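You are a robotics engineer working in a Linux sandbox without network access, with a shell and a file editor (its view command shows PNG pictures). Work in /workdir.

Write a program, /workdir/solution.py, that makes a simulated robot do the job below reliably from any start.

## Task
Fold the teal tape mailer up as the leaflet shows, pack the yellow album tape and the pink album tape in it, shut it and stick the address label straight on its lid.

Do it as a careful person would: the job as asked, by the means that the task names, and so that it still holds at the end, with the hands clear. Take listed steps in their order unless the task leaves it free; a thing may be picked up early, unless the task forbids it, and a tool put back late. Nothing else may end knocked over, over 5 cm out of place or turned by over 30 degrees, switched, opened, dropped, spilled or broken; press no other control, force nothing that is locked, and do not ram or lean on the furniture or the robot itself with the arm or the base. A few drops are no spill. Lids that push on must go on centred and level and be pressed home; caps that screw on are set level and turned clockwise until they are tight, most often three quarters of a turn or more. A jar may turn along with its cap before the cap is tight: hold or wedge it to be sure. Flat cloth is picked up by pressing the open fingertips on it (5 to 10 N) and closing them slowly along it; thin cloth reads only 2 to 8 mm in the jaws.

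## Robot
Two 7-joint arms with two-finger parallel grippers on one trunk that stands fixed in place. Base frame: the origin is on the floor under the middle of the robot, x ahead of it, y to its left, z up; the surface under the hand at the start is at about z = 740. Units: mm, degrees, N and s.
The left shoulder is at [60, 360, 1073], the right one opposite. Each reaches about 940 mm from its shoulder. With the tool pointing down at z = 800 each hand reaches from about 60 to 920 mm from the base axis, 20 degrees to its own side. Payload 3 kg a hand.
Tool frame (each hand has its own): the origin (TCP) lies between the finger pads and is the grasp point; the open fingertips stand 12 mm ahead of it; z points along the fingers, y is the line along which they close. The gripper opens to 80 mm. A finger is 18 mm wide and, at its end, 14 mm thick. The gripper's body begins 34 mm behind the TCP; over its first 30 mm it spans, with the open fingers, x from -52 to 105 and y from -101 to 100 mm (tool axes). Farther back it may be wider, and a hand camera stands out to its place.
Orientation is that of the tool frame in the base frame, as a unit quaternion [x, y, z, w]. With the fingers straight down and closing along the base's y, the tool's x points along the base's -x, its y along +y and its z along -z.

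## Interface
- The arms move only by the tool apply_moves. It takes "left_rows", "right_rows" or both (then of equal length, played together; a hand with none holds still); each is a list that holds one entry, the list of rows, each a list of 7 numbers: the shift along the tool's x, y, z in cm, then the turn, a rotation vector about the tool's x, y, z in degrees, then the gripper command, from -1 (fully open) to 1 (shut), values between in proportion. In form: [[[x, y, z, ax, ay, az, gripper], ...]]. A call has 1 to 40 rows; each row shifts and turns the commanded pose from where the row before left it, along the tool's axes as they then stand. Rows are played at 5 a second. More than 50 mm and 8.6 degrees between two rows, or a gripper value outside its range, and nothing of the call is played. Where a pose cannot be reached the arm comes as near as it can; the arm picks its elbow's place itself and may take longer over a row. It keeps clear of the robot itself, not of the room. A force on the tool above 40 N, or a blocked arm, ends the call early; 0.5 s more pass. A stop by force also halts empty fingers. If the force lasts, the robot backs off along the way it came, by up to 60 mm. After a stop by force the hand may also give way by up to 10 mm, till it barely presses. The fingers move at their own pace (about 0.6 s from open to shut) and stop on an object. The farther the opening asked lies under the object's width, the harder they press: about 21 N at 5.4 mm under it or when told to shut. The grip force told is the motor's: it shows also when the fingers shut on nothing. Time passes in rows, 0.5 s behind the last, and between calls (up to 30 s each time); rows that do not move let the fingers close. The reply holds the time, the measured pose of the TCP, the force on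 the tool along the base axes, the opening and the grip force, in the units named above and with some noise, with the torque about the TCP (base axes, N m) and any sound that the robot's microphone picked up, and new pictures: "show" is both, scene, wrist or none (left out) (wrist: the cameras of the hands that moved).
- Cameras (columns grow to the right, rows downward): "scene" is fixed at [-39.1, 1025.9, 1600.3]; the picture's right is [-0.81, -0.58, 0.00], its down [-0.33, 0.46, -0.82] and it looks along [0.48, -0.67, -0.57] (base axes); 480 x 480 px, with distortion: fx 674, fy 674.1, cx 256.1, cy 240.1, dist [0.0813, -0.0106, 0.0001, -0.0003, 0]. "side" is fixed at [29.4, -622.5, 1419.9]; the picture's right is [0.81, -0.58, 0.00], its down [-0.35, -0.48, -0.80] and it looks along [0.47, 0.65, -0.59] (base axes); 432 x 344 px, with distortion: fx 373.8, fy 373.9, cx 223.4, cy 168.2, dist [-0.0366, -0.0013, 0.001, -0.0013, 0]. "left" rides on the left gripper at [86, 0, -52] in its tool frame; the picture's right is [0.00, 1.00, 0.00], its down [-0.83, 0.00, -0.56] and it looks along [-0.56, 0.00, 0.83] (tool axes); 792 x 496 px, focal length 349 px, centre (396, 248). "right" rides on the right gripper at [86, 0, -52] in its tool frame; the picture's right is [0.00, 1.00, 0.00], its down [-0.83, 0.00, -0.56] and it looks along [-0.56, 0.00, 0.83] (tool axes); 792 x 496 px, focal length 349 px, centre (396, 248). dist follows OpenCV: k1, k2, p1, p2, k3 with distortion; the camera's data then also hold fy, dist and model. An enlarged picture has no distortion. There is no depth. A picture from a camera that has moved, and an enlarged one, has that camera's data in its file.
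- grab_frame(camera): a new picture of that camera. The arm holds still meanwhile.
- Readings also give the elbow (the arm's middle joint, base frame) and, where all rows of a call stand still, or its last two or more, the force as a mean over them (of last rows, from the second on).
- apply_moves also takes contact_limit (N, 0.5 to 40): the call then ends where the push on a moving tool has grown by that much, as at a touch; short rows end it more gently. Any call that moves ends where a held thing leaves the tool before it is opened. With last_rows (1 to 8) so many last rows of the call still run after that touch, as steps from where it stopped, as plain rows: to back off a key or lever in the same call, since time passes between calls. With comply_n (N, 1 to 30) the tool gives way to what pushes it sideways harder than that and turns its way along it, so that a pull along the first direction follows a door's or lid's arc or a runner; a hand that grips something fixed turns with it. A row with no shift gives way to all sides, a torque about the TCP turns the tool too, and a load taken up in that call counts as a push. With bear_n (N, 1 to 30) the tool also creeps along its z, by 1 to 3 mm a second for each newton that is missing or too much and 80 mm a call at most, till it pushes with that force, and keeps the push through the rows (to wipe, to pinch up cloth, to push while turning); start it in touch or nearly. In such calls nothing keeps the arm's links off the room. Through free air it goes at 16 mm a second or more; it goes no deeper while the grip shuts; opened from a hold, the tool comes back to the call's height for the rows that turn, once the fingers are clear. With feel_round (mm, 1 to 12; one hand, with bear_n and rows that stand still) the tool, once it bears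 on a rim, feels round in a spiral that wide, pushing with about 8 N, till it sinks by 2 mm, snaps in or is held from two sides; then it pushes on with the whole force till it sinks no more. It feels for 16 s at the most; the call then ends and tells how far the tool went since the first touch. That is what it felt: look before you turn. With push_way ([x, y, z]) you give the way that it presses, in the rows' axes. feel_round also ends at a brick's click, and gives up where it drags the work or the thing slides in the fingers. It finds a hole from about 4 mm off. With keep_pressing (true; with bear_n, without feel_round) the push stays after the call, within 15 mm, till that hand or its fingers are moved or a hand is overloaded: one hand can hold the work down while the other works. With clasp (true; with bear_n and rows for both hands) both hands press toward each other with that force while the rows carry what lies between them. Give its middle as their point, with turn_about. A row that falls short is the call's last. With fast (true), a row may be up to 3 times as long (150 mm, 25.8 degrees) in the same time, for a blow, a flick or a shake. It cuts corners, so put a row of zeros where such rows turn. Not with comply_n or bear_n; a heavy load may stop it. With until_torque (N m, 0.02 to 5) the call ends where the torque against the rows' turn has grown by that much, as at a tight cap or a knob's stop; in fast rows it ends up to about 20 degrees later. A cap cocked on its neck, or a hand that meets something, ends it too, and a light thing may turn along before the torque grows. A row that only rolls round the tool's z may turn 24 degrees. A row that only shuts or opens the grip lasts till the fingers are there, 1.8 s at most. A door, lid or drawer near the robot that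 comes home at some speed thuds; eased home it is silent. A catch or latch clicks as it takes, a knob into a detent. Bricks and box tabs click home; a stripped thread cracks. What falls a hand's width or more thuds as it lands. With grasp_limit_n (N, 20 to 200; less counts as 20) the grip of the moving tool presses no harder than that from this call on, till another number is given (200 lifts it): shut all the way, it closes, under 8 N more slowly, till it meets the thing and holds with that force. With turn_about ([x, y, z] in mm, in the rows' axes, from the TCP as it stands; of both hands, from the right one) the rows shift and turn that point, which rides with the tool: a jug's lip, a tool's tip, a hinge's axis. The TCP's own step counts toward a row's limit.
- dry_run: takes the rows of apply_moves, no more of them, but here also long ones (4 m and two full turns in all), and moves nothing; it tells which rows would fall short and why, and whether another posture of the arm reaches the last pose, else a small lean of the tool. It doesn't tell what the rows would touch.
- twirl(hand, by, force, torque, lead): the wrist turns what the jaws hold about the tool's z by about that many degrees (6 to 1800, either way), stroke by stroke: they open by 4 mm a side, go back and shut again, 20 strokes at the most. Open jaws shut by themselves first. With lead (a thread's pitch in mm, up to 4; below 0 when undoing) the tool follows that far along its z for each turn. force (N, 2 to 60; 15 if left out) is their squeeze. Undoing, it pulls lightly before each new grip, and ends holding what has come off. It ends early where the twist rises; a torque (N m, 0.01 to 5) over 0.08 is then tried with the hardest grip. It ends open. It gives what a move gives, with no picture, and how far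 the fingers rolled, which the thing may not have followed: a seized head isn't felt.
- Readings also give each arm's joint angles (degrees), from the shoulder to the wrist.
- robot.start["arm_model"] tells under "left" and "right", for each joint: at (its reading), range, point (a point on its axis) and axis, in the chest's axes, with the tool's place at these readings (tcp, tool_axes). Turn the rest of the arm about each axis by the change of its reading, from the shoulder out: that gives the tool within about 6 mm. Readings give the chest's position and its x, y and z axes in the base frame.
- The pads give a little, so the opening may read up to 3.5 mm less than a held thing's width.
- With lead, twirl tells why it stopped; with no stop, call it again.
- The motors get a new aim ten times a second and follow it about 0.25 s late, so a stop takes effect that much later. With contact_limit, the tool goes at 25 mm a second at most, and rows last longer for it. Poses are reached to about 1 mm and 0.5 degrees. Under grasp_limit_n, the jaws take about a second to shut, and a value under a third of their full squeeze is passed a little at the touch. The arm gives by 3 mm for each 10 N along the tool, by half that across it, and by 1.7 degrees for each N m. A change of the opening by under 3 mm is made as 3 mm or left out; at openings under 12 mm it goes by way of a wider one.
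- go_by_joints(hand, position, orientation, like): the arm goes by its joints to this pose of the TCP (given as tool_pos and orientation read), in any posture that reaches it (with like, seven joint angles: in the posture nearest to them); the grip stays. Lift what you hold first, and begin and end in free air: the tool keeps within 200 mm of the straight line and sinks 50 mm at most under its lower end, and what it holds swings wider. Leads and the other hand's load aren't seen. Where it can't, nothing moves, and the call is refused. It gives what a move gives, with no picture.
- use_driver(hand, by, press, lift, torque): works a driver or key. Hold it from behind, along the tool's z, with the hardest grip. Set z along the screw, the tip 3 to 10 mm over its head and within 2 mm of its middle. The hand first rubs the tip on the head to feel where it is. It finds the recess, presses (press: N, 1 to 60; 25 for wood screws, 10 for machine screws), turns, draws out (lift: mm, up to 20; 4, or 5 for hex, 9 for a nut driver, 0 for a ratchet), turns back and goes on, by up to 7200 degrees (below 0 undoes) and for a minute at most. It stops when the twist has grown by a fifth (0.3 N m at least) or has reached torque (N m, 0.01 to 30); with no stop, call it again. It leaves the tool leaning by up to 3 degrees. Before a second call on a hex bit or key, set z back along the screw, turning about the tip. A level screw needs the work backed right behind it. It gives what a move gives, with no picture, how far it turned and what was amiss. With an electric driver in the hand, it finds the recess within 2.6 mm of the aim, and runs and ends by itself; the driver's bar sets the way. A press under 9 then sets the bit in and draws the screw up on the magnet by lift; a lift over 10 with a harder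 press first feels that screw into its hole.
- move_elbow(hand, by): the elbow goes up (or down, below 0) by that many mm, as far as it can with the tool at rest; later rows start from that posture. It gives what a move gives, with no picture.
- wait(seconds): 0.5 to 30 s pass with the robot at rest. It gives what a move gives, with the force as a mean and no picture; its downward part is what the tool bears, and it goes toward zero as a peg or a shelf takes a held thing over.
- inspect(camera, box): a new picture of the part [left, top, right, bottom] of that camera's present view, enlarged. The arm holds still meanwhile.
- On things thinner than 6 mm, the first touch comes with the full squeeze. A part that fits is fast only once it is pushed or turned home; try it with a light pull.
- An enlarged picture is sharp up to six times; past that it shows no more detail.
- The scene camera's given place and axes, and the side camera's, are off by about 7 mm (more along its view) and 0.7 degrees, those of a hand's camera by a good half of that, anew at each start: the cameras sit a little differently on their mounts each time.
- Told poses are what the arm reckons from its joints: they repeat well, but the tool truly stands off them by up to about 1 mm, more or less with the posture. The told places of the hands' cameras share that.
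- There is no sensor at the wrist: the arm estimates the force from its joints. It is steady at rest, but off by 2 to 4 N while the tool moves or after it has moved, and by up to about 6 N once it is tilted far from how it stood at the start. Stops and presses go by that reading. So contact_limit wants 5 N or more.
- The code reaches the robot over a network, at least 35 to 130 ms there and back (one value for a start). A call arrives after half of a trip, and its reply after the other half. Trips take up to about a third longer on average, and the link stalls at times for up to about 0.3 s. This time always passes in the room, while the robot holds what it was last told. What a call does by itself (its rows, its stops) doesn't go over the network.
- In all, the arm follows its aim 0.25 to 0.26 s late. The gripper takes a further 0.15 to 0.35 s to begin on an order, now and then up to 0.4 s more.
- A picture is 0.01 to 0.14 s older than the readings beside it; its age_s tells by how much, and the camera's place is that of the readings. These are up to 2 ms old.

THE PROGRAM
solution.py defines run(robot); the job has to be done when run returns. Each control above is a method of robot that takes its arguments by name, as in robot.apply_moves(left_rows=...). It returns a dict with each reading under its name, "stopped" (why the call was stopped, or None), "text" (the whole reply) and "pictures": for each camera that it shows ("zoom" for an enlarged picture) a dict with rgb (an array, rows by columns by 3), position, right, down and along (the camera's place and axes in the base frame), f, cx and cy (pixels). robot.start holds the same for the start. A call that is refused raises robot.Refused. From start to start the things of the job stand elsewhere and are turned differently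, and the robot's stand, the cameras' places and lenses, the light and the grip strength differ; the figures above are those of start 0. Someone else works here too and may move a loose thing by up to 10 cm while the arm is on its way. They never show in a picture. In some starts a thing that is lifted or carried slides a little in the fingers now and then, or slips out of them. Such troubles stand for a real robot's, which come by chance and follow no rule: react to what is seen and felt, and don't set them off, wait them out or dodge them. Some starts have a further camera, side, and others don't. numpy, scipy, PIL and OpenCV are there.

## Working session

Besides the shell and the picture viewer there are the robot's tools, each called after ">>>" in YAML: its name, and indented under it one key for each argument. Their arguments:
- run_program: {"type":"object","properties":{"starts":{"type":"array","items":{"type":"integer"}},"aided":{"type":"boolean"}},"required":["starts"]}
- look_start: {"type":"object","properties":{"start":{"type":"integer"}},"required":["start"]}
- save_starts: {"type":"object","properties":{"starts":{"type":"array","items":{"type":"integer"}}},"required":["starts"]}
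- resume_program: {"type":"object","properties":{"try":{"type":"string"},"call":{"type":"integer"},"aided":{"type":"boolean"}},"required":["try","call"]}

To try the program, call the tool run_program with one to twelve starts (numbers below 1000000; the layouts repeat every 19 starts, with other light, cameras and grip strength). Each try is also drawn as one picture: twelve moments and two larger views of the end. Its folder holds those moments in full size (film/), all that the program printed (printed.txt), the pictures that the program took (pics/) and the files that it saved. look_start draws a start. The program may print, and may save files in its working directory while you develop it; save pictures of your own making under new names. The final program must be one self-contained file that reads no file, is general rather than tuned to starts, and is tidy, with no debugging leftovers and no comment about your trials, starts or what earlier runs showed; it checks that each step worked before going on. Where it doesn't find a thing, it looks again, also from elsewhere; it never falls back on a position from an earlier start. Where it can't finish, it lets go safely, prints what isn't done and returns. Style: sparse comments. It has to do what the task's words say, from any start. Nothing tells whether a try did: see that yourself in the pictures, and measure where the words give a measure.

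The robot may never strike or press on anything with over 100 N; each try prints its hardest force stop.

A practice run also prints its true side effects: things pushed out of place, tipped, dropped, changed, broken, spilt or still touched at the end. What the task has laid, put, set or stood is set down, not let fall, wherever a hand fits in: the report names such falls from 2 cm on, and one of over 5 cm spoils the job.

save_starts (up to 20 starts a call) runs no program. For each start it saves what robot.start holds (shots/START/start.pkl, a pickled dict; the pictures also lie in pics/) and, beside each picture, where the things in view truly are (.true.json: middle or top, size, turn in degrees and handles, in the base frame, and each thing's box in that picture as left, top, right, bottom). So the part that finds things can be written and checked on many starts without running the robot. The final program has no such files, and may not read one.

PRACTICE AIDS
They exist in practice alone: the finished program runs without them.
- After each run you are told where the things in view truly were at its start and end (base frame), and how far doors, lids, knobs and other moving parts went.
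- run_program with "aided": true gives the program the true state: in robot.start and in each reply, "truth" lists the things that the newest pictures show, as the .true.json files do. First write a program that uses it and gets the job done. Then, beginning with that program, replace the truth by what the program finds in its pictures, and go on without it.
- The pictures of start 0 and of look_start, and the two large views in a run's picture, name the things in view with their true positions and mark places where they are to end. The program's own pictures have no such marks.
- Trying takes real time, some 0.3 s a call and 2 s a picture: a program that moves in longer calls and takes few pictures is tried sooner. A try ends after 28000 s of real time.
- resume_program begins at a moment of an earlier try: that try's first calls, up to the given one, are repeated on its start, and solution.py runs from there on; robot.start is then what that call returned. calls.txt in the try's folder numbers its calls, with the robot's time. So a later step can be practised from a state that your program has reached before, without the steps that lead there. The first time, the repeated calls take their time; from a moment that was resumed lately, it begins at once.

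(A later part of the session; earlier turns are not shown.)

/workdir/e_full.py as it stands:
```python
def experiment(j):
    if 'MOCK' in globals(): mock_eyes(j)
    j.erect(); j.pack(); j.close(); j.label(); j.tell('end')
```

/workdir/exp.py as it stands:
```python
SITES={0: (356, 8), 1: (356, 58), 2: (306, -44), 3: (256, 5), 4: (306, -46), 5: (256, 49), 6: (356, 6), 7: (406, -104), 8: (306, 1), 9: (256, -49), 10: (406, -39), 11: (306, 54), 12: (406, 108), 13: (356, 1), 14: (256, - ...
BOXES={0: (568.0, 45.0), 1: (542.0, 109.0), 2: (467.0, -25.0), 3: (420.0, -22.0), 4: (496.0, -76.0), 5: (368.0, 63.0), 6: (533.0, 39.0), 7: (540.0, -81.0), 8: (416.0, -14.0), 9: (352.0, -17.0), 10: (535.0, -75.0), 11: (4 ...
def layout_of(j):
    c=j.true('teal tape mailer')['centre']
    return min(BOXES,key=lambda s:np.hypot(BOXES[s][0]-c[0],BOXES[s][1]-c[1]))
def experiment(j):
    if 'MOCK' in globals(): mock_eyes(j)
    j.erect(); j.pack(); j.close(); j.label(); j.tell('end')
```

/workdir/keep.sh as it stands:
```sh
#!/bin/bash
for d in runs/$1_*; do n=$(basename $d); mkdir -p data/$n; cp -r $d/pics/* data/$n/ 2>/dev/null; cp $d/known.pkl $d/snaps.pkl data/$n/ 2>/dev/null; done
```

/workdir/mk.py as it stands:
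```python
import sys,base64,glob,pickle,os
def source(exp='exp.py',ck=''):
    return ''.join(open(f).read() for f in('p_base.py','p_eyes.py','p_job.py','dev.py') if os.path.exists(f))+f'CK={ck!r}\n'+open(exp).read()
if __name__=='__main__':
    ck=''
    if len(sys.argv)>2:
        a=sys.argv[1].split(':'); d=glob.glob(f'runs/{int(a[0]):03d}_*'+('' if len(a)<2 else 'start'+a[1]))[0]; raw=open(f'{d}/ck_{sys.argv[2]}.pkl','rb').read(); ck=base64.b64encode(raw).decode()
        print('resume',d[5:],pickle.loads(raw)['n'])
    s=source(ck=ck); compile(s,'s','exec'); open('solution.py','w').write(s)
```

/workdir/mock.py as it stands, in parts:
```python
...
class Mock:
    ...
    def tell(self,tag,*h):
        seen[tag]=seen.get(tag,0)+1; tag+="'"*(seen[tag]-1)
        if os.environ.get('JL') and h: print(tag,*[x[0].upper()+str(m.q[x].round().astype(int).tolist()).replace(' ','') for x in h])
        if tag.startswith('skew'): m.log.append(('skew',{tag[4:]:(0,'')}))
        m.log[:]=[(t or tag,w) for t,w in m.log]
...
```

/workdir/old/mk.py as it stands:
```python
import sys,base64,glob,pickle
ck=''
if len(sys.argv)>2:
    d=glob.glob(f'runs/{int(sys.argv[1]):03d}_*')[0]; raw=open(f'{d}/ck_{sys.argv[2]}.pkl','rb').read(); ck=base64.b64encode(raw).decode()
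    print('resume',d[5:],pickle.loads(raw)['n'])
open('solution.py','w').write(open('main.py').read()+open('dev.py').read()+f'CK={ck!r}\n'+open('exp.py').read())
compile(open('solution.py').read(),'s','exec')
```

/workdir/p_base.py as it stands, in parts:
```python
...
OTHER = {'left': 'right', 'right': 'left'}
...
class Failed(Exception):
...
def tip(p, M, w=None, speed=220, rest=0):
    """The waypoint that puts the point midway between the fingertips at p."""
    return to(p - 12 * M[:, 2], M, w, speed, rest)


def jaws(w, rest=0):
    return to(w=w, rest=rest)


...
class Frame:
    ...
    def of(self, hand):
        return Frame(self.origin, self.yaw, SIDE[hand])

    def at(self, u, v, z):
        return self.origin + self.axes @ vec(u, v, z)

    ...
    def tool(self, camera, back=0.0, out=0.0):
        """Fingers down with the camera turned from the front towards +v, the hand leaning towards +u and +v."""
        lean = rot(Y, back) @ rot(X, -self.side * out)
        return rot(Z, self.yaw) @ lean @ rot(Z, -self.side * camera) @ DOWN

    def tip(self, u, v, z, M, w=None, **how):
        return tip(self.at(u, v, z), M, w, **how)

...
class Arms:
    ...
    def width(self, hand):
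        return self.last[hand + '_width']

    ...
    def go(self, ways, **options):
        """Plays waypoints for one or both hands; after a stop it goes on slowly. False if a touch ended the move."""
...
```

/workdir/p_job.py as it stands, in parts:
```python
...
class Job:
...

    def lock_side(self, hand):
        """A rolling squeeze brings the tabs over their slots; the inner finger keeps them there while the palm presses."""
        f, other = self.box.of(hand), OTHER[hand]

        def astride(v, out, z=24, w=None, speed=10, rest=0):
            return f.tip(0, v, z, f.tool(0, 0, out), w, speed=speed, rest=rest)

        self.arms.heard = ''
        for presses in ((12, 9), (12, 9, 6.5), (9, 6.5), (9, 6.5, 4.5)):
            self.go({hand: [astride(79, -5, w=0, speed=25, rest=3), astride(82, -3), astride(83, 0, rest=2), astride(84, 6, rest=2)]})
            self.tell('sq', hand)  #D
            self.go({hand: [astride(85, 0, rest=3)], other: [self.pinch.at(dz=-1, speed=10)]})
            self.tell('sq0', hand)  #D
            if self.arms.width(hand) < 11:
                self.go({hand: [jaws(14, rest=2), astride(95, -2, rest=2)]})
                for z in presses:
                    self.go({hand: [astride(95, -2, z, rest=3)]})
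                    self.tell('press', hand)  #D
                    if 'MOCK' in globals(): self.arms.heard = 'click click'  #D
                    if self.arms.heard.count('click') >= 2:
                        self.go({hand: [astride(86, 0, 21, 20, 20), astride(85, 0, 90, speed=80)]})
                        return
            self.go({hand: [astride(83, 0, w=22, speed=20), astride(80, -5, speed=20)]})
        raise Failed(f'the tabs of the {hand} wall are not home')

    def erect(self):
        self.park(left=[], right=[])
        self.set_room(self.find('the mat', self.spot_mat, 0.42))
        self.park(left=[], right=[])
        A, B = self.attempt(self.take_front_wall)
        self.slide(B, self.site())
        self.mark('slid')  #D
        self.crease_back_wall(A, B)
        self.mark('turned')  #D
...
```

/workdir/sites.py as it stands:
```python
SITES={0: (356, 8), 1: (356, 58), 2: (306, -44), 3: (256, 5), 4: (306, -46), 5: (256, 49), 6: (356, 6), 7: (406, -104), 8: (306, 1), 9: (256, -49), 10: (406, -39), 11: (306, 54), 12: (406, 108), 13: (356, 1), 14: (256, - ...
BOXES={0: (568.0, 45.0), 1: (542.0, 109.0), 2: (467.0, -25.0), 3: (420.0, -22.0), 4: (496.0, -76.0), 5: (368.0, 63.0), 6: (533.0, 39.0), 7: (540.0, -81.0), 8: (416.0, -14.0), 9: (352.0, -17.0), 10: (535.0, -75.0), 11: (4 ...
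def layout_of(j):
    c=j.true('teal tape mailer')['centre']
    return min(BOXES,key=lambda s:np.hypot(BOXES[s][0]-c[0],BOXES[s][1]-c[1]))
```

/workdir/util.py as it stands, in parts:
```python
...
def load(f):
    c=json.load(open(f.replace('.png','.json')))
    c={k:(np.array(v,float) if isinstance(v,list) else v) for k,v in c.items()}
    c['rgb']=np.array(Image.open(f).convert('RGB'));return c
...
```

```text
truly, parts that move: teal tape mailer left back ear turns from 90 (shut) to 0 (open) degrees: 0 at the start, 0 to 131.3 on the way, 89.5 at the end; teal tape mailer left lid wing turns from 90 (shut) to 0 (open) degrees: 0 at the start, -7 to 168.5 on the way, 97.4 at the end; teal tape mailer left wall top turns from 90 (shut) to 0 (open) degrees: 0 at the start, 0 to 99 on the way, 87.8 at the end; teal tape mailer left inner wall turns from 90 (shut) to 0 (open) degrees: 0 at the start, 0 to 109.7 on the way, 91.5 at the end; teal tape mailer left outer wall turns from 90 (shut) to 0 (open) degrees: -0 at the start, -0 to 90.4 on the way, 89.5 at the end; teal tape mailer back wall turns from 90 (shut) to 0 (open) degrees: -0 at the start, -0 to 136.2 on the way, 90.9 at the end; teal tape mailer lid turns from 90 (shut) to 0 (open) degrees: -0 at the start, -3.5 to 91.5 on the way, 91.5 at the end; teal tape mailer right inner wall turns from 90 (shut) to 0 (open) degrees: 0 at the start, 0 to 119.7 on the way, 100.5 at the end
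end t506 box(-0,-1,1) y0 t0 llw=97 lwt=88 riw=100 rlw=97 rwt=79 ~A(1,-20,62)y-91t2 ~P(12,-2,28)y89t0 ~Y(9,-1,11)y89t0

start 112: the program ran to its end; ended at 496 s after 240 calls; force stops 0; side effects: none; picture: runs/088_start112/film.png
truly, at the start (base frame, mm): teal tape mailer middle [496.0, 36.0, 741.0], turned -82.0 degrees; yellow album tape middle [452.0, -258.0, 783.0], turned -153.0 degrees; teal tape mailer inside top [500.0, 36.0, 743.0], turned -82.0 degrees; pink album tape middle [484.0, -320.0, 783.0], turned -153.0 degrees; address label middle [428.0, 400.0, 815.0], turned -96.0 degrees; mailer leaflet middle [708.0, 422.0, 873.0], turned -85.0 degrees; label feeder middle [466.0, 396.0, 777.0], turned -96.0 degrees; teal tape mailer left lid wing middle [654.0, 158.0, 741.0], turned to 0.0 degrees (shut 90.0, open 0.0); teal tape mailer left back ear middle [566.0, 156.0, 741.0], turned to 0.0 degrees (shut 90.0, open 0.0); teal tape mailer left inner wall middle [471.0, 220.0, 741.0], turned to 0.0 degrees (shut 90.0, open 0.0); teal tape mailer left wall top middle [476.0, 187.0, 741.0], turned to 0.0 degrees (shut 90.0, open 0.0); tape holder middle [468.0, -289.0, 751.0], turned -153.0 degrees; teal tape mailer left outer wall middle [480.0, 154.0, 741.0], turned to -0.0 degrees (shut 90.0, open 0.0); teal tape mailer right inner wall middle [521.0, -149.0, 741.0], turned to 0.0 degrees (shut 90.0, open 0.0); pickup leaflet middle [726.0, -320.0, 873.0], turned 90.0 degrees; blue pole magnet middle [865.0, 259.0, 759.0], turned 90.0 degrees
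truly, at the end (base frame, mm): teal tape mailer middle [438.0, 24.0, 741.0], turned -90.0 degrees; yellow album tape middle [428.0, 22.0, 751.0], turned -89.0 degrees; teal tape mailer inside top [442.0, 24.0, 743.0], turned -90.0 degrees; pink album tape middle [457.0, 22.0, 768.0], turned -89.0 degrees; address label middle [439.0, 6.0, 802.0], turned -89.0 degrees; teal tape mailer right wall top middle [438.0, -61.0, 803.0], turned to 80.0 degrees (shut 90.0, open 0.0); teal tape mailer left wall top middle [437.0, 109.0, 803.0], turned to 88.1 degrees (shut 90.0, open 0.0); label feeder middle [466.0, 396.0, 777.0], turned -96.0 degrees; teal tape mailer right outer wall middle [438.0, -64.0, 772.0], turned to 89.6 degrees (shut 90.0, open 0.0); teal tape mailer right lid wing middle [439.0, -51.0, 778.0], turned to 95.2 degrees (shut 90.0, open 0.0); teal tape mailer right inner wall middle [438.0, -57.0, 774.0], turned to 99.2 degrees (shut 90.0, open 0.0); teal tape mailer right back ear middle [469.0, -61.0, 770.0], turned to 89.5 degrees (shut 90.0, open 0.0); teal tape mailer left outer wall middle [437.0, 113.0, 772.0], turned to 89.5 degrees (shut 90.0, open 0.0); teal tape mailer lid middle [438.0, 24.0, 800.0], turned to 91.5 degrees (shut 90.0, open 0.0); teal tape mailer left front ear middle [406.0, 109.0, 771.0], turned to 89.5 degrees (shut 90.0, open 0.0); tape holder middle [468.0, -289.0, 751.0], turned -153.0 degrees
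truly, parts that move: teal tape mailer left lid wing turns from 90 (shut) to 0 (open) degrees: 0 at the start, -7.5 to 168.9 on the way, 98 at the end; teal tape mailer left back ear turns from 90 (shut) to 0 (open) degrees: 0 at the start, 0 to 130.7 on the way, 89.5 at the end; teal tape mailer left inner wall turns from 90 (shut) to 0 (open) degrees: 0 at the start, 0 to 109.3 on the way, 91.2 at the end; teal tape mailer left wall top turns from 90 (shut) to 0 (open) degrees: 0 at the start, 0 to 99 on the way, 88.1 at the end; teal tape mailer left outer wall turns from 90 (shut) to 0 (open) degrees: -0 at the start, -0.1 to 90.5 on the way, 89.5 at the end; teal tape mailer right inner wall turns from 90 (shut) to 0 (open) degrees: 0 at the start, 0 to 119.1 on the way, 99.2 at the end; teal tape mailer left front ear turns from 90 (shut) to 0 (open) degrees: -0 at the start, -0 to 152.6 on the way, 89.5 at the end; teal tape mailer right front ear turns from 90 (shut) to 0 (open) degrees: -0 at the start, -0 to 140.3 on the way, 89.5 at the end
end t496 box(1,1,1) y-0 t0 lid=92 lwt=88 riw=99 rlw=95 rwt=80 ~A(2,-17,62)y-89t2 ~P(20,-1,28)y-89t180 ~Y(-9,-1,11)y-89t180
```

```bash
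cd /workdir && ./keep.sh 088; for s in 107 110 96; do echo == $s; sed -n '/ck raised2/,/ck tray/p' runs/088_start$s/trace.txt | sed 's/ #[0-9]* t[0-9]*//; s/ r[iw][wt]=[0-9]*//g; s/heard: //' | cut -c1-170 | head -$([ $s = 110 ] && echo 16 || echo 32); done
```

```text
== 107
[ck raised2 #79]
r90 L(-8,122,109.6) F(-1,2,-2) w35.6 box(0,1,2) y0 t0 fw=89 liw=3 low=88 lwt=3
hooked L(0,77,26.2) F(-1,-2,1) w36.3 box(0,1,1) y0 t0 bw=88 liw=50 low=90 lwt=99
[ck hookedleft #81]
sq L(0,84,25.6) F(3,-1,2) w9.9 box(0,0,2) y0 t0 tab(81.9,4.0)o90.4 liw=119 lwt=61
sq0 L(1,86,25.2) F(2,4,3) w9.2 box(0,0,2) y0 t0 tab(82.0,3.4)o90.2 liw=112 lwt=68
press L(0,91,19.9) F(-1,-5,22) w14.9 box(0,4,2) y1 t0 tab(80.1,3.2)o89.8 liw=109 lwt=70
press L(0,91,19.9) F(-2,-5,30) w14.9 box(0,4,2) y1 t0 tab(80.1,3.2)o89.8 liw=109 lwt=70
sq L(0,84,24.4) F(1,1,-2) w9.6 box(1,0,2) y0 t1 tab(81.9,4.1)o90.4 liw=120 lwt=60
sq0 L(0,85,24.1) F(2,4,-2) w9.2 box(1,0,2) y0 t0 tab(81.9,3.5)o90.3 liw=114 lwt=66
press L(0,91,20.1) F(-1,-1,22) w14.5 box(0,3,2) y1 t0 tab(80.4,3.2)o89.9 liw=109 lwt=70
press L(0,90,20.0) F(-3,1,31) w14.5 box(0,3,1) y1 t0 tab(80.3,3.2)o89.9 liw=109 lwt=70
press L(0,90,20.0) F(-4,2,36) w14.5 box(0,3,2) y1 t0 tab(80.4,3.2)o89.9 liw=109 lwt=70
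sq L(1,84,24.1) F(1,2,-2) w9.6 box(1,-1,2) y0 t1 tab(81.9,4.1)o90.4 liw=120 lwt=60
sq0 L(1,84,24.2) F(2,5,-1) w9.2 box(1,-1,2) y0 t0 tab(81.9,3.5)o90.3 liw=114 lwt=66
press L(0,90,19.8) F(-5,0,29) w14.5 box(0,3,2) y1 t0 tab(80.5,3.2)o89.9 liw=109 lwt=70
press L(0,90,19.8) F(-6,1,35) w14.5 box(0,3,1) y1 t0 tab(80.5,3.2)o89.9 liw=109 lwt=70
sq L(0,84,24.7) F(2,4,-2) w9.6 box(0,-1,2) y0 t0 tab(81.9,4.1)o90.4 liw=120 lwt=60
sq0 L(1,84,24.5) F(1,2,-3) w9.2 box(0,-1,2) y0 t0 tab(81.9,3.5)o90.2 liw=114 lwt=66
press L(0,90,19.8) F(-4,0,28) w14.5 box(0,3,1) y1 t0 tab(80.2,3.2)o89.9 liw=109 lwt=70
press L(0,90,19.8) F(-5,1,34) w14.5 box(0,3,1) y1 t0 tab(80.2,3.2)o89.9 liw=109 lwt=70
  ! 106 stopped in row 3 (left hand): the force on the tool passed its limit at 44 N (the readings
  ! 107 stopped in row 6 (left hand): the force on the tool passed its limit at 45 N (the readings
press L(1,89,20.0) F(2,-0,-1) w14.5 box(0,2,2) y0 t0 tab(80.1,3.2)o89.8 liw=109 lwt=70
fail L(1,81,23.2) F(2,2,-2) w22.4 R(-57,-55,40.1) F(0,-5,-0) w3.0 box(0,1,2) y0 t0 liw=96 lwt=70
== 110
[ck raised2 #82]
r90 L(-7,123,109.2) F(0,3,1) w36.0 box(0,1,2) y0 t0 fw=89 liw=3 low=87 lwt=4
hooked L(0,77,25.8) F(-1,-0,3) w36.0 box(0,1,1) y0 t0 bw=88 liw=50 low=90 lwt=99
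[ck hookedleft #84]
sq L(1,85,25.2) F(-1,-0,3) w9.6 box(0,1,2) y0 t0 tab(81.9,4.0)o90.3 liw=118 lwt=62
sq0 L(1,85,24.8) F(-2,3,4) w9.1 box(0,1,2) y0 t0 tab(82.0,3.3)o90.3 liw=112 lwt=68
press L(1,91,19.9) F(0,-1,21) w14.6 box(0,5,1) y1 t0 tab(79.5,3.2)o89.8 liw=108 lwt=70
press L(1,91,19.9) F(-1,2,29) w14.4 box(0,5,1) y1 t0 tab(79.6,3.2)o89.8 liw=108 lwt=70
sq L(1,84,24.2) F(-0,1,1) w9.6 box(0,0,2) y0 t0 tab(81.9,4.1)o90.4 liw=120 lwt=60
sq0 L(1,85,23.9) F(-2,4,1) w9.1 box(0,0,2) y0 t0 tab(81.9,3.5)o90.3 liw=114 lwt=66
press L(1,91,19.8) F(-2,-1,20) w14.4 box(0,5,1) y1 t0 tab(80.1,3.2)o89.8 liw=109 lwt=70
press L(1,91,19.8) F(-4,2,28) w14.4 box(0,5,1) y1 t0 tab(80.0,3.2)o89.9 liw=108 lwt=70
press L(1,91,19.8) F(-4,4,34) w14.2 box(0,5,1) y1 t0 tab(80.1,3.2)o89.9 liw=109 lwt=70
sq L(1,84,24.5) F(-1,1,0) w9.6 box(0,0,2) y0 t0 tab(81.8,4.1)o90.4 liw=120 lwt=60
sq0 L(1,85,24.2) F(-1,4,0) w9.1 box(0,0,2) y0 t0 tab(81.9,3.5)o90.3 liw=114 lwt=66
press L(0,91,20.0) F(-3,0,28) w14.4 box(-1,5,1) y1 t0 tab(79.6,3.2)o89.8 liw=108 lwt=70
== 96
[ck raised2 #79]
r90 L(-8,122,109.0) F(0,1,-0) w35.7 box(-1,0,2) y0 t0 fw=89 liw=3 low=87 lwt=4
hooked L(1,76,25.5) F(0,-1,1) w35.7 box(0,0,1) y0 t0 tab(50.7,7.9)o90.3 bw=88 liw=51 low=90 lwt=99
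[ck hookedleft #81]
sq L(1,83,25.6) F(0,-1,6) w10.1 box(0,-1,2) y0 t0 tab(82.0,3.6)o90.1 liw=114 lwt=66
sq0 L(1,85,25.1) F(0,0,3) w9.4 box(0,0,2) y0 t0 tab(82.0,2.8)o90.0 liw=107 lwt=73
press L(1,91,18.1) F(-2,-4,15) w15.0 box(-1,3,2) y1 t0 tab(81.9,1.2)o89.6 liw=93 lwt=88 click, click
slid R(-57,-56,41.2) F(1,1,-0) w2.8 box(0,0,4) y0 t1 bw=89 lid=-4 liw=92 rlw=5
tray box(0,0,1) y0 t0 lid=-5 liw=92 lwt=88 rlw=5
[ck tray #93]
```

```bash
cd /workdir && python3 - <<'EOF'
import pickle,glob
for d in sorted(glob.glob('runs/08[68]_*')):
    L=pickle.load(open(d+'/log.pkl','rb'))
    print(d[9:],*[round(max(o[h+'_grip_force'] for k,kw,o in L)) for h in('left','right')],end='; ')
EOF
cat > e_lock.py <<'EOF'
def experiment(j):
    hand='left'; f,other=j.box.of(hand),OTHER[hand]; self=j
    def astride(v, out, z=24, w=None, speed=10, rest=0):
        return f.tip(0, v, z, f.tool(0, 0, out), w, speed=speed, rest=rest)
    self.go({hand: [astride(79, -5, w=0, speed=25, rest=3), astride(82, -3), astride(83, 0, rest=2), astride(84, 6, rest=2)]})
    self.tell('sq', hand)
    self.go({hand: [astride(85, 0, rest=3)], other: [self.pinch.at(dz=-1, speed=10)]})
    self.tell('sq0', hand)
    for o in (-3,-6):
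        self.go({hand: [astride(85, o, rest=2)]}); self.tell(f'sq{o}', hand)
    self.go({hand: [astride(85, -4, 20, rest=2)]}); self.tell(f'sqz20', hand)
    self.go({hand: [astride(85, -4, 16, rest=2)]}); self.tell(f'sqz16', hand)
    self.go({hand: [astride(88, -2, 14, rest=2)]}); self.tell(f'sqz14', hand)
    self.go({hand: [jaws(14,rest=2)]}); self.tell(f'sqopen', hand)
    self.go({hand: [astride(90, -2, 11, rest=2)]}); self.tell(f'press', hand)
EOF
cat sites.py e_lock.py > exp.py; python3 mk.py 88:110 hookedleft
```

```text
start67 34 34; start68 34 34; start72 40 40; start76 26 27; start78 37 38; start80 35 34; start82 23 23; start83 38 38; start85 22 22; start88 22 23; start89 29 29; start94 28 28; start100 27 27; start101 33 33; start103 26 26; start105 30 30; start106 36 36; start107 33 34; start109 40 40; start110 40 40; start111 26 26; start112 24 24; start96 28 28; start98 36 36; resume 088_start110 84
```

>>> resume_program:
  try: "088_start110"
  call: 84
  aided: true

```text
start 110: the program ran to its end; ended at 246 s after 9 calls; force stops 0; side effects: tape mailer front is still touched; tape mailer left roll is still touched; picture: runs/089_start110/film.png
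truly, at the start (base frame, mm): teal tape mailer middle [386.0, -57.0, 741.0], turned -97.0 degrees; yellow album tape middle [417.0, -445.0, 783.0], turned 135.0 degrees; teal tape mailer inside top [390.0, -57.0, 743.0], turned -97.0 degrees; pink album tape middle [367.0, -494.0, 783.0], turned 135.0 degrees; address label middle [274.0, 281.0, 815.0], turned -69.0 degrees; teal tape mailer left back ear middle [485.0, 42.0, 741.0], turned to 0.0 degrees (shut 90.0, open 0.0); pickup leaflet middle [626.0, -470.0, 873.0], turned 90.0 degrees; teal tape mailer left outer wall middle [401.0, 61.0, 741.0], turned to -0.0 degrees (shut 90.0, open 0.0); teal tape mailer left wall top middle [405.0, 95.0, 741.0], turned to 0.0 degrees (shut 90.0, open 0.0); teal tape mailer left lid wing middle [570.0, 21.0, 741.0], turned to 0.0 degrees (shut 90.0, open 0.0); teal tape mailer left inner wall middle [409.0, 128.0, 741.0], turned to 0.0 degrees (shut 90.0, open 0.0); teal tape mailer back wall middle [473.0, -67.0, 741.0], turned to -0.0 degrees (shut 90.0, open 0.0); mailer leaflet middle [595.0, 274.0, 873.0], turned -88.0 degrees; teal tape mailer lid middle [558.0, -78.0, 741.0], turned to -0.0 degrees (shut 90.0, open 0.0); teal tape mailer left front ear middle [315.0, 63.0, 741.0], turned to -0.0 degrees (shut 90.0, open 0.0); tape holder middle [392.0, -470.0, 751.0], turned 135.0 degrees
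truly, at the end (base frame, mm): teal tape mailer middle [371.0, -96.0, 742.0], turned -90.0 degrees; yellow album tape middle [417.0, -445.0, 783.0], turned 135.0 degrees; teal tape mailer inside top [375.0, -96.0, 743.0], turned -90.0 degrees; pink album tape middle [367.0, -494.0, 783.0], turned 135.0 degrees; address label middle [274.0, 281.0, 815.0], turned -69.0 degrees; teal tape mailer left outer wall middle [371.0, -7.0, 772.0], turned to 89.5 degrees (shut 90.0, open 0.0); teal tape mailer left inner wall middle [371.0, -14.0, 773.0], turned to 91.7 degrees (shut 90.0, open 0.0); teal tape mailer left back ear middle [404.0, -11.0, 771.0], turned to 89.5 degrees (shut 90.0, open 0.0); teal tape mailer left wall top middle [371.0, -10.0, 803.0], turned to 87.6 degrees (shut 90.0, open 0.0); teal tape mailer left front ear middle [340.0, -11.0, 771.0], turned to 89.5 degrees (shut 90.0, open 0.0); teal tape mailer right front ear middle [339.0, -181.0, 771.0], turned to 89.5 degrees (shut 90.0, open 0.0); teal tape mailer right inner wall middle [371.0, -177.0, 774.0], turned to 95.0 degrees (shut 90.0, open 0.0); teal tape mailer right wall top middle [371.0, -181.0, 803.0], turned to 84.3 degrees (shut 90.0, open 0.0); teal tape mailer front wall middle [314.0, -96.0, 772.0], turned to 89.8 degrees (shut 90.0, open 0.0); teal tape mailer right outer wall middle [371.0, -184.0, 773.0], turned to 89.6 degrees (shut 90.0, open 0.0); teal tape mailer right back ear middle [403.0, -181.0, 772.0], turned to 89.5 degrees (shut 90.0, open 0.0)
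truly, parts that move: teal tape mailer left back ear turns from 90 (shut) to 0 (open) degrees: 0 at the start, 0 to 132.7 on the way, 89.5 at the end; teal tape mailer left outer wall turns from 90 (shut) to 0 (open) degrees: -0 at the start, -0.1 to 90.4 on the way, 89.5 at the end; teal tape mailer left wall top turns from 90 (shut) to 0 (open) degrees: 0 at the start, 0 to 99 on the way, 87.6 at the end; teal tape mailer left lid wing turns from 90 (shut) to 0 (open) degrees: 0 at the start, -7.6 to 0.9 on the way, -1 at the end; teal tape mailer left inner wall turns from 90 (shut) to 0 (open) degrees: 0 at the start, 0 to 118 on the way, 91.7 at the end; teal tape mailer back wall turns from 90 (shut) to 0 (open) degrees: -0 at the start, -0 to 135.9 on the way, 87.6 at the end; teal tape mailer lid turns from 90 (shut) to 0 (open) degrees: -0 at the start, -2.4 to 10.1 on the way, 10.1 at the end; teal tape mailer left front ear turns from 90 (shut) to 0 (open) degrees: -0 at the start, -2.1 to 150 on the way, 89.5 at the end
```

```bash
cd /workdir && cat > tr.sh <<'EOF'
#!/bin/bash
sed 's/ #[0-9]* t[0-9]*//; s/heard: //' runs/$1_*$2/trace.txt | cut -c1-${3:-170}
EOF
chmod +x tr.sh; ./tr.sh 089
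```

```text
sq L(1,85,25.1) F(-1,-0,3) w9.6 box(0,1,2) y0 t0 tab(81.9,4.0)o90.3 liw=118 lwt=62 riw=95 rwt=84
sq0 L(1,86,24.7) F(-1,3,4) w9.1 box(0,1,2) y0 t0 tab(82.0,3.3)o90.3 liw=112 lwt=68 riw=95 rwt=84
sq-3 L(1,86,24.5) F(-1,5,5) w9.1 box(0,0,2) y0 t0 tab(82.0,3.0)o90.4 liw=109 lwt=71 riw=95 rwt=84
sq-6 L(2,86,24.3) F(-1,7,2) w9.8 box(1,0,2) y0 t0 tab(81.9,2.6)o90.4 liw=106 lwt=75 riw=95 rwt=84
sqz20 L(1,85,24.3) F(-1,8,12) w9.4 box(0,0,2) y0 t0 tab(82.0,2.8)o90.4 liw=107 lwt=73 riw=95 rwt=84
sqz16 L(1,85,24.2) F(-4,11,21) w9.4 box(0,0,1) y0 t0 tab(82.0,2.7)o90.4 liw=107 lwt=73 riw=95 rwt=84
sqz14 L(1,85,24.1) F(1,1,24) w9.1 box(0,0,2) y0 t0 tab(82.0,2.7)o90.3 liw=107 lwt=73 riw=95 rwt=84
sqopen L(1,86,24.2) F(-1,2,-1) w14.2 box(0,1,2) y0 t0 tab(80.7,2.8)o89.8 liw=106 lwt=73 riw=95 rwt=84
press L(1,87,17.8) F(-0,-4,18) w14.2 box(0,1,2) y0 t0 tab(80.7,1.2)o89.5 liw=92 lwt=88 riw=95 rwt=84 click, click
```

```bash
cd /workdir && python3 - <<'EOF'
s=open('p_job.py').read()
old=s[s.index("    def lock_side"):s.index("    def erect")]
new='''    def lock_side(self, hand):
        """A rolling squeeze brings the tabs into the mouths of their slots; the palm then presses them home."""
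        f, other = self.box.of(hand), OTHER[hand]

        def astride(v, out, z=24, w=None, speed=10, rest=0):
            return f.tip(0, v, z, f.tool(0, 0, out), w, speed=speed, rest=rest)

        self.arms.heard = ''
        for presses in ((12, 9), (12, 9, 6.5), (9, 6.5), (9, 6.5, 4.5)):
            self.go({hand: [astride(79, -5, w=0, speed=25, rest=3), astride(82, -3), astride(83, 0, rest=2), astride(84, 6, rest=2)]})
            self.tell('sq', hand)  #D
            self.go({hand: [astride(85, 0, rest=3)], other: [self.pinch.at(dz=-1, speed=10)]})
            self.tell('sq0', hand)  #D
            if self.arms.width(hand) < 11:
                self.go({hand: [astride(85, -4, rest=1), astride(85, -8, rest=2)]})
                self.tell('sq8', hand)  #D
                self.go({hand: [jaws(14, rest=2), astride(95, -2, rest=2)]})
                for z in presses:
                    self.go({hand: [astride(95, -2, z, rest=3)]})
                    self.tell('press', hand)  #D
                    if 'MOCK' in globals(): self.arms.heard = 'click click'  #D
                    if self.arms.heard.count('click') >= 2:
                        self.go({hand: [astride(86, 0, 21, 20, 20), astride(85, 0, 90, speed=80)]})
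                        return
            self.go({hand: [astride(83, 0, w=22, speed=20), astride(80, -5, speed=20)]})
        raise Failed(f'the tabs of the {hand} wall are not home')

'''
s=s.replace(old,new)
open('p_job.py','w').write(s)
EOF
cat > e_lock.py <<'EOF'
def experiment(j):
    j.lock_side('left'); j.tell('sqend','left')
EOF
cat sites.py e_lock.py > exp.py; python3 mk.py 88:107 hookedleft
```

```text
resume 088_start107 81
```

>>> resume_program:
  try: "088_start107"
  call: 81
  aided: true

```text
start 107: the program ran to its end; ended at 236 s after 6 calls; force stops 0; side effects: tape mailer front is still touched; picture: runs/090_start107/film.png
truly, at the start (base frame, mm): teal tape mailer middle [551.0, 123.0, 741.0], turned -100.0 degrees; yellow album tape middle [571.0, -224.0, 783.0], turned -109.0 degrees; teal tape mailer inside top [554.0, 123.0, 743.0], turned -100.0 degrees; pink album tape middle [637.0, -247.0, 783.0], turned -109.0 degrees; address label middle [545.0, 454.0, 815.0], turned -82.0 degrees; teal tape mailer left wall top middle [577.0, 274.0, 741.0], turned to 0.0 degrees (shut 90.0, open 0.0); teal tape mailer left inner wall middle [583.0, 307.0, 741.0], turned to 0.0 degrees (shut 90.0, open 0.0); teal tape mailer left back ear middle [654.0, 216.0, 741.0], turned to 0.0 degrees (shut 90.0, open 0.0); teal tape mailer left outer wall middle [571.0, 240.0, 741.0], turned to -0.0 degrees (shut 90.0, open 0.0); tape holder middle [604.0, -236.0, 751.0], turned -109.0 degrees; label feeder middle [583.0, 459.0, 777.0], turned -82.0 degrees; teal tape mailer left lid wing middle [738.0, 191.0, 741.0], turned to 0.0 degrees (shut 90.0, open 0.0); teal tape mailer left front ear middle [486.0, 247.0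, 741.0], turned to -0.0 degrees (shut 90.0, open 0.0); teal tape mailer right inner wall middle [518.0, -60.0, 741.0], turned to 0.0 degrees (shut 90.0, open 0.0); preamp tube middle [570.0, -407.0, 780.0], turned -90.0 degrees; power tube middle [635.0, -407.0, 794.0], turned -90.0 degrees
truly, at the end (base frame, mm): teal tape mailer middle [478.0, 103.0, 742.0], turned -90.0 degrees; yellow album tape middle [571.0, -224.0, 783.0], turned -109.0 degrees; teal tape mailer inside top [482.0, 103.0, 743.0], turned -90.0 degrees; pink album tape middle [637.0, -247.0, 783.0], turned -109.0 degrees; address label middle [545.0, 454.0, 815.0], turned -82.0 degrees; teal tape mailer left wall top middle [478.0, 189.0, 803.0], turned to 85.7 degrees (shut 90.0, open 0.0); teal tape mailer right front ear middle [447.0, 18.0, 771.0], turned to 89.5 degrees (shut 90.0, open 0.0); teal tape mailer right inner wall middle [478.0, 22.0, 774.0], turned to 96.7 degrees (shut 90.0, open 0.0); teal tape mailer right wall top middle [478.0, 18.0, 803.0], turned to 82.6 degrees (shut 90.0, open 0.0); teal tape mailer front wall middle [422.0, 104.0, 772.0], turned to 90.0 degrees (shut 90.0, open 0.0); teal tape mailer right outer wall middle [478.0, 15.0, 772.0], turned to 89.6 degrees (shut 90.0, open 0.0); teal tape mailer left lid wing middle [540.0, 203.0, 858.0], turned to -0.8 degrees (shut 90.0, open 0.0); teal tape mailer left inner wall middle [478.0, 185.0, 773.0], turned to 93.7 degrees (shut 90.0, open 0.0); teal tape mailer left outer wall middle [478.0, 192.0, 772.0], turned to 89.6 degrees (shut 90.0, open 0.0); teal tape mailer left front ear middle [447.0, 189.0, 771.0], turned to 89.5 degrees (shut 90.0, open 0.0); teal tape mailer left back ear middle [510.0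, 189.0, 771.0], turned to 89.5 degrees (shut 90.0, open 0.0)
truly, parts that move: teal tape mailer left wall top turns from 90 (shut) to 0 (open) degrees: 0 at the start, 0 to 99 on the way, 85.7 at the end; teal tape mailer left inner wall turns from 90 (shut) to 0 (open) degrees: 0 at the start, 0 to 118.9 on the way, 93.7 at the end; teal tape mailer left back ear turns from 90 (shut) to 0 (open) degrees: 0 at the start, 0 to 133.3 on the way, 89.5 at the end; teal tape mailer left outer wall turns from 90 (shut) to 0 (open) degrees: -0 at the start, -0.1 to 90.4 on the way, 89.6 at the end; teal tape mailer left lid wing turns from 90 (shut) to 0 (open) degrees: 0 at the start, -6.2 to 1.1 on the way, -0.8 at the end; teal tape mailer left front ear turns from 90 (shut) to 0 (open) degrees: -0 at the start, -1 to 152.2 on the way, 89.5 at the end; teal tape mailer right inner wall turns from 90 (shut) to 0 (open) degrees: 0 at the start, 0 to 120 on the way, 96.7 at the end; teal tape mailer front wall turns from 90 (shut) to 0 (open) degrees: 0 at the start, -31.3 to 92.4 on the way, 90 at the end
```

```bash
cd /workdir && ./tr.sh 090; for s in 96 98 100 101 103 105 106 107 109 110 111 112; do echo "$s: $(grep '!\|again' runs/088_start$s/trace.txt | cut -c1-110 | tr '\n' '|') $(grep '^c68' runs/088_start$s/trace.txt | sed 's/ #.* lid/ lid/; s/ l[il].*tuck/ tuck/; s/ ~.*//' | tr '\n' '|')"; done
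```

```text
sq L(1,84,25.7) F(4,-1,2) w9.9 box(0,0,2) y0 t0 tab(82.0,4.0)o90.4 liw=119 lwt=61 riw=97 rwt=83
sq0 L(1,85,25.4) F(2,3,3) w9.2 box(1,0,2) y0 t0 tab(82.0,3.3)o90.1 liw=112 lwt=68 riw=97 rwt=83
sq8 L(1,86,25.0) F(1,4,2) w10.6 box(0,0,2) y0 t0 tab(82.1,2.2)o90.4 liw=102 lwt=78 riw=97 rwt=83
press L(0,91,18.2) F(0,-4,16) w14.2 box(0,3,2) y0 t0 tab(81.9,1.4)o89.6 liw=94 lwt=86 riw=97 rwt=83 click, click
sqend L(0,85,90.5) F(1,2,-3) w20.1 box(0,1,2) y0 t0 tab(80.9,1.4)o89.6 liw=94 lwt=86 riw=97 rwt=83
96:   > the mat again 0.64 (360,672,0)| c68 1.4 tuck=109|
98:   > the mat again 0.67 (260,620,0)|  ! 181 left hand short row 2 (row 2: joint 5, 6 at its end (1 is at the shoulder); short by 9.0 mm and 0.0 de| c68 1.6 tuck=109|
100:   > the mat again 0.65 (260,668,0)|  ! 38 stopped in row 9 (left hand): the force on the tool passed its limit at 40 N (the readings| c68 1.4 tuck=108|
101:   > the mat again 0.63 (360,620,0)| c68 0.9 tuck=109|
103:   > the mat again 0.70 (310,620,0)|  ! 106 stopped in row 5 (right hand): the force on the tool changed by as much as was asked; the | c68 0.9 tuck=107|
105:   > the mat again 0.62 (410,576,0)| c68 0.7 tuck=109|
106:   > the mat again 0.77 (310,668,0)| c68 0.8 tuck=111|
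107:   > the mat again 0.61 (410,720,0)|  ! 106 stopped in row 3 (left hand): the force on the tool passed its limit at 44 N (the readings|  ! 107 stopped in row 6 (left hand): the force on the tool passed its limit at 45 N (the readings| 
109:   > the mat again 0.67 (260,520,0)| c68 1.7 tuck=108|
110:   > the mat again 0.80 (210,520,0)|  ! 109 stopped in row 3 (left hand): the force on the tool passed its limit at 40 N (the readings|  ! 110 stopped in row 6 (left hand): the force on the tool passed its limit at 43 N (the readings| 
111:   > the mat again 0.67 (260,672,0)| c68 1.7 tuck=104|
112:   > the mat again 0.72 (310,664,0)|  ! 138 stopped in row 3 (right hand): the held thing left the tool; the commanded pose is now the| c68 2.3 tuck=108|
```

```bash
cd /workdir && grep -B2 -A2 "! 38" runs/088_start100/trace.txt | cut -c1-300; echo; grep -B3 -A4 "! 181" runs/088_start98/trace.txt | cut -c1-200; echo;  grep -B3 -A4 "! 138" runs/088_start112/trace.txt | cut -c1-200; echo; sed -n '/ck packed/,/^closed/p' runs/088_start111/trace.txt | sed 's/ #[0-9]* t[0-9]*//; s/ [lr][iw][wt]=[0-9]*//g; s/ ~.*//' | cut -c1-150
```

```text
  > back wall 67 1.00
[ck turned #37]
  ! 38 stopped in row 9 (left hand): the force on the tool passed its limit at 40 N (the readings
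be #39 t87 L(60,105,40.4) F(-1,-2,0) w80.0 box(-1,0,2) y0 t1 bw=66
be1 #40 t90 L(-5,92,41.7) F(1,-0,-2) w60.3 box(-1,0,2) y0 t1 bw=88 lbe=64

lab #177 t408 L(-46,382,71.9) F(1,2,-1) w79.9 box(2,1,1) y-0 t0 liw=92 llw=99 lwt=87 rwt=81 ~P(19,1,28)y-89t180 ~Y(8,-0,11)y-88t180
labup #178 t411 L(-59,392,89.4) F(2,0,-1) w12.2 box(2,1,1) y-0 t0 liw=92 llw=99 lwt=87 rwt=81 ~P(19,1,28)y-89t180 ~Y(8,-0,11)y-88t180
labpinch #179 t413 L(-63,395,87.0) F(5,0,-1) w0.4 box(2,1,1) y-0 t0 liw=92 llw=99 lwt=87 rwt=81 ~P(19,1,28)y-89t180 ~Y(8,-0,11)y-88t180
  ! 181 left hand short row 2 (row 2: joint 5, 6 at its end (1 is at the shoulder); short by 9.0 mm and 0.0 degrees)
peeled #181 t416 L(-43,381,184.4) F(1,1,-1) w0.4 box(2,1,1) y-0 t0 lwt=87 riw=98 rlw=97 rwt=81 ~P(19,1,28)y-89t180 ~Y(8,-0,11)y-88t180
[ck label #181]
hanging #186 t430 L(-6,-19,142.2) F(4,1,-0) w0.4 R(84,-12,251.7) F(1,-1,-1) w0.0 box(2,1,1) y-0 t0 lid=92 llw=99 lwt=87 riw=98 rlw=97 rwt=81 tuck=88 ~A(12,-19,120)y-90t51 ~P(19,1,28)y-89t180 ~Y(8,-0,1
  > follow mailer 0.58 (420,7,0) err(-2.5,0.8,0.1)

w90 #135 t310 R(20,-77,126.4) F(-2,3,3) w2.9 box(-0,0,2) y-0 t0 lwt=88 riw=99 rlw=89 rwt=80 ~P(19,-2,29)y-89t180 ~Y(-10,-2,12)y-89t180
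wpre #136 t314 R(68,-130,133.5) F(-1,2,1) w27.9 box(-0,1,2) y-0 t0 lwt=88 rlw=47 rwt=80 ~P(19,-1,28)y-89t180 ~Y(-10,-1,12)y-89t180
wing #137 t316 R(54,-58,125.3) F(-2,-0,-1) w50.1 box(1,1,1) y1 t0 lid=-6 lwt=88 rlw=122 rwt=80 ~P(20,0,28)y-89t180 ~Y(-9,0,11)y-89t180
  ! 138 stopped in row 3 (right hand): the held thing left the tool; the commanded pose is now the
wsq #139 t325 R(55,-58,126.1) F(-1,1,-0) w8.5 box(-0,1,2) y1 t0 lid=-2 lwt=88 rlw=166 rwt=80 ~P(19,-1,28)y-89t180 ~Y(-10,-1,12)y-89t180
woff #141 t332 R(-1,-150,219.7) F(1,1,-1) w19.9 box(-0,1,2) y-0 t0 lid=-4 lwt=88 rlw=95 ~P(19,-1,28)y-89t180 ~Y(-10,-1,12)y-89t180
slid #142 t334 L(-57,56,45.8) F(-1,1,-2) w2.9 box(0,1,2) y0 t0 lid=-4 lwt=88 rlw=95 ~P(19,-1,29)y-90t180 ~Y(-10,0,12)y-90t180
lean #143 t337 R(-0,-88,61.9) F(-1,-3,14) w80.0 box(0,2,2) y0 t0 lwt=88 riw=99 rlw=95 rwt=80 ~P(19,-1,29)y-90t180 ~Y(-10,0,12)y-90t180

[ck packed #135]
  > the mailer 0.61 (427,94,1) err(1.7,0.4,0.6)
take L(-57,56,45.5) F(-2,-1,-1) w2.9 box(-1,-0,2) y0 t0
wpinch R(57,-114,126.2) F(1,1,-0) w2.9 box(-1,-0,1) y0 t0
w90 R(20,-77,126.2) F(0,3,3) w2.9 box(-1,-0,2) y0 t0 rlw=90
wpre R(68,-130,133.9) F(1,2,1) w27.9 box(-1,-0,2) y0 t0 rlw=47
wing R(54,-58,125.8) F(1,-0,0) w49.9 box(0,2,2) y0 t0 lid=-3 rlw=125
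wsq R(54,-58,125.8) F(1,-0,0) w7.7 box(0,1,2) y0 t0 rlw=168
woff R(0,-151,219.5) F(1,3,0) w19.8 box(-1,-0,2) y0 t0 rlw=98
slid L(-56,56,45.4) F(-0,-0,-2) w2.9 box(0,-0,2) y0 t0 rlw=98
lean R(-0,-89,62.1) F(-1,-7,17) w79.9 box(0,1,1) y0 t0 rlw=98
let go box(0,1,1) y0 t0 rlw=98
[ck fold_wing #150]
wpinch L(57,114,126.2) F(-1,0,-2) w2.9 box(0,1,1) y0 t0 rlw=98
w90 L(21,79,126.7) F(-1,4,1) w2.9 box(0,3,1) y1 t0 lid=2 llw=90 rlw=98
wpre L(68,130,134.2) F(-1,-2,-2) w27.9 box(1,3,1) y0 t0 lid=2 llw=48 rlw=98
wing L(55,58,126.1) F(-4,-0,-2) w49.9 box(1,3,1) y0 t0 lid=-4 llw=131 rlw=98
wsq L(55,59,126.0) F(-3,-0,-2) w8.1 box(0,4,2) y1 t0 llw=168 rlw=98
woff L(-1,149,220.4) F(-0,-1,-3) w20.2 box(0,4,1) y0 t0 llw=98 rlw=98
[ck crease_tuck #158]
tuck L(56,30,190.1) F(-1,-1,0) w2.9 box(0,4,1) y0 t0 llw=98 rlw=98
bent L(52,31,185.9) F(-0,-1,-2) w80.1 box(1,4,1) y0 t0 llw=98 rlw=98 tuck=27
palm L(19,30,131.2) F(-1,0,0) w80.1 box(1,4,1) y0 t0 lid=2 llw=98 rlw=97 tuck=85
creased L(17,30,244.9) F(1,-1,-1) w80.1 box(1,4,1) y0 t0 lid=2 llw=98 rlw=97 tuck=46
[ck shut_lid #164]
c68 1.7 L(-35,28,85.2) F(-2,1,2) w80.1 box(2,5,1) y0 t0 lid=68 llw=98 rlw=97 tuck=104
shut L(-52,28,62.8) F(-3,2,16) w79.6 box(2,5,1) y0 t0 lid=92 rlw=97 tuck=88
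closed box(2,5,1) y0 t0 rlw=97
```

```bash
cd /workdir && python3 - <<'EOF'
import pickle,numpy as np
L=pickle.load(open('runs/088_start100/log.pkl','rb'))
for k,kw,o in L:
    if o.get('stopped'): print(o['text'][:900]); print(len(kw['left_rows'][0]))
s=pickle.load(open('runs/088_start100/snaps.pkl','rb'))[3]['known']
print(s['label feeder'], s['address label'])
EOF
cat geo.py | head -60
```

```text
clock: 82.4
left_tool_pos: [432.5, 176.4, 826.4]
left_orientation: [0.435, 0.841, -0.217, 0.237]
left_force: [-1.2, -1.6, 0.4]
left_moment: [0.04, 0.0, 0.12]
left_width: 80.0
left_grip_force: 0.1
left_joint angles: [-83.8, 82.0, 65.3, 152.4, -108.7, 34.2, 15.3]
left_elbow: [169.2, 667.9, 1083.0]
right_tool_pos: [365.4, -9.1, 788.9]
right_orientation: [0.708, -0.706, 0.002, 0.0]
right_force: [-0.2, -1.6, 1.2]
right_moment: [0.07, -0.26, 0.11]
right_width: 2.3
right_grip_force: 26.4
right_joint angles: [-29.4, 63.9, 70.9, 135.5, -83.4, 59.0, 9.6]
right_elbow: [355.9, -437.1, 1187.9]
left joints allow a turn about the tool's z of: [310.0, -110.0]
chest position: [0.0, 0.0, 1072.9]
chest axes: [[1.0, -0.0001, 0.0], [0.0001, 1.0, -0.0001], [0.0, 0.0001, 1.0]]
stops so far: 1, the hardest at 40 N
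stopped in row 9 (left hand): the force on the tool passed its limit at 40 N (the readings are fro
11
{'name': 'label feeder', 'centre': [392.0, 358.0, 777.0], 'size': [120.0, 118.0, 75.0], 'yaw': -74.0, 'tilt': 0, 'foot_top_z': [740.0, 815.0]} {'name': 'address label', 'centre': [355.0, 348.0, 815.0], 'size': [60.0, 90.0, 0.0], 'yaw': -74.0, 'tilt': 0, 'foot_top_z': [814.0, 816.0]}
import numpy as np,itertools
from scipy.optimize import nnls
from kin import *
def boxp(x,y,z): return np.array(list(itertools.product(x,y,z)),float)
def cyl(a,b,r,n=12):
    a,b=np.array(a,float),np.array(b,float);d=(b-a)/np.linalg.norm(b-a);e=np.cross(d,[.3,.5,.8]);e/=np.linalg.norm(e);f=np.cross(d,e)
    t=np.arange(n)*2*np.pi/n;c=r*(np.cos(t)[:,None]*e+np.sin(t)[:,None]*f);return np.r_[a+c,b+c]
def dist(A,B):
    D=(A[:,None]-B[None]).reshape(-1,3);big=1e4
    w,_=nnls(np.r_[D.T,np.full((1,len(D)),big)],np.array([0,0,0,big]));return np.linalg.norm(D.T@w/w.sum())
def hand(w):
    o={}
    for s,n in((1,'f+'),(-1,'f-')):
        o[n]=boxp((-9,9),(s*w/2,s*(w/2+14)),(12,-5.3))
        o[n+'u']=np.r_[boxp((-9,9),(s*w/2,s*(w/2+14)),(-5.3,)),boxp((-10,10),(s*w/2,s*(w/2+26.5)),(-23,-35))]
    o['body']=np.r_[boxp((-19,19),(-101,100),(-35,)),boxp((-22,22),(-103,100),(-60,-95)),boxp((-31,31),(-30,30),(-60,-100))]
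    o['cam']=boxp((70,105),(-18,18),(-36,-70))
    o['blk']=boxp((-52,-20),(-23,23),(-38,-83))
    o['brk']=boxp((20,90),(-10,10),(-62,-75))
    o['l7']=cyl((0,0,-100),(0,0,-160),44)
    return o
def place(o,p,M): return {k:p+v@M.T for k,v in o.items()}
def arm(K,q,w,sgn=None):
    sgn=sgn or (-1 if K.P[0,1]>0 else 1)
    x,M,P,A=K.fk(q);o=place(hand(w),x,M)
    y=A[5]*sgn;z=P[5]-P[3];a=A[4]*np.sign(A[4]@z)
    t=-M[:,2];c7=x+t*210
    o['l6a']=cyl(c7-t*50,c7+t*82,46);o['l6b']=cyl(P[5]-y*44,P[5]+y*56,48)
    o['l6']=np.r_[o.pop('l6a'),o.pop('l6b')]
    o['l5p']=np.r_[cyl(P[5]+y*55,P[5]+y*125,50),cyl(P[5]-a*140+y*50,P[5]-a*140+y*100,25)]
    o['l5']=cyl(P[5]-a*170,P[5]-a*330,56)
    return o
def closest(a,b,lim=120):
    best=(1e9,)
    for i,A in a.items():
        for k,B in b.items():
            gap=np.linalg.norm(np.maximum(0,np.maximum(A.min(0)-B.max(0),B.min(0)-A.max(0))))
            if gap<min(best[0],lim): best=min(best,(round(dist(A,B),1),i,k))
    return best
```

```bash
cd /workdir && cat sites.py e_full.py > exp.py && LIM=22 python3 mock.py exp.py | grep "labelfe\|yellow\|pink\|tapehol\|tubes\|mailer\|pick\|mailsup" | cut -c1-260
```

```text
hold | L:mailer body [0:13 15:13]; tableL blk [18x 0:17]; tableR blk [7:17]
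slid | L:mailer body [0:15 15:17]; arms l5p-l6 [6:13]
be | tableL cam [18x 0:13]; L:labelfe cam [4:22 5:1 9:18]; L:mailer body [5:15]; tableR cam [7:13]; L:labelfe l5p [14:19 15:7]
be1 | tableL cam [18x 0:13]; L:labelfe cam [5:18]; tableR cam [7:13]; L:labelfe l5p [14:20 15:3]; L:labelfe body [18:21]
be' | tableR cam [18x 0:13]; R:yellowa l5p [5:14]; R:pinkalb l5p [5:9 16:9]; tableL cam [7:13]; R j4 [15:21]; R:picksup body [15]
be1' | tableR cam [18x 0:13]; R:yellowa l5p [5:17]; R:pinkalb l5p [5:8 16:10]; tableL cam [7:13]; R:picksup body [15:2]
fe' | arms body-blk [18x 0:17]; L:labelfe body [5:6]; arms blk-body [7:18]
slid'' | arms body-blk [10x 0:17]; L:labelfe cam [5:14]; nearR  [15:4]
in | R:lid body [19x 0]; R:picksup body [10:20 18:12]; R:pickup body [18:20]
tape' | R:tubes body [0:13 4:18 5:16 8:13 15:13 17:17]; R:tubes cam [2:15]; R:picksup body [12:14]; R:tubes f-u [14:13]; nearR  [15:19]; R j4 [15:20]
in' | R:lid body [19x 0:13]; R:picksup body [12:16]; nearR  [15:19]; R j4 [15:18]
take'' | L:lid body [19x 0:10]; L:labelfe cam [5:13]
wing' | L j2 [19x 0:6]; L:labelfe cam [14:18]
labhold | R j2 [12x 0:17]; arms body-blk [12x 0:16]; R:pickup l5 [3:20]; L j2 [4:15 5:21 8:17 9:16 14:14 15:15 16:20]; arms blk-body [4:16 5:16 8:11 9:16 14:16 15:16 16:11]
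tape | R:tubes body [1:13 13:13]; R:tubes cam [2:22]; R:picksup body [10:18 18:10]; R:picksup cam [11:20]; R:pickup body [18:20]
T138 | R:pickup l6 [11x 2:8]
tilt' | R:pickup l6 [11x 2:16]
off | L:mailer body [3:21 15:19]; R:pickup body [7:3]
turned | R:pickup l6 [10x 3:16]; nearR  [15:-4]; R j4 [15:17]
wpinch | R:pickup body [3:15 5:12 9:13 16:14]
wpre | R:pickup body [3:20 5:16 9:17 16:18]
hanging | Jl:labelfe f+ [3:8]
be140 | L:labelfe cam [5:4]; L:labelfe l5p [15:14]; L:labelfe body [18:20]
woff' | L j2 [12:22]; L:labelfe cam [14:17]
lid | L:mailer l6 [15:13]
end | Jr:pickup l6 [15]
be140' | R:pinkalb cam [16:21]
fe | R:pinkalb body [16:19]
```

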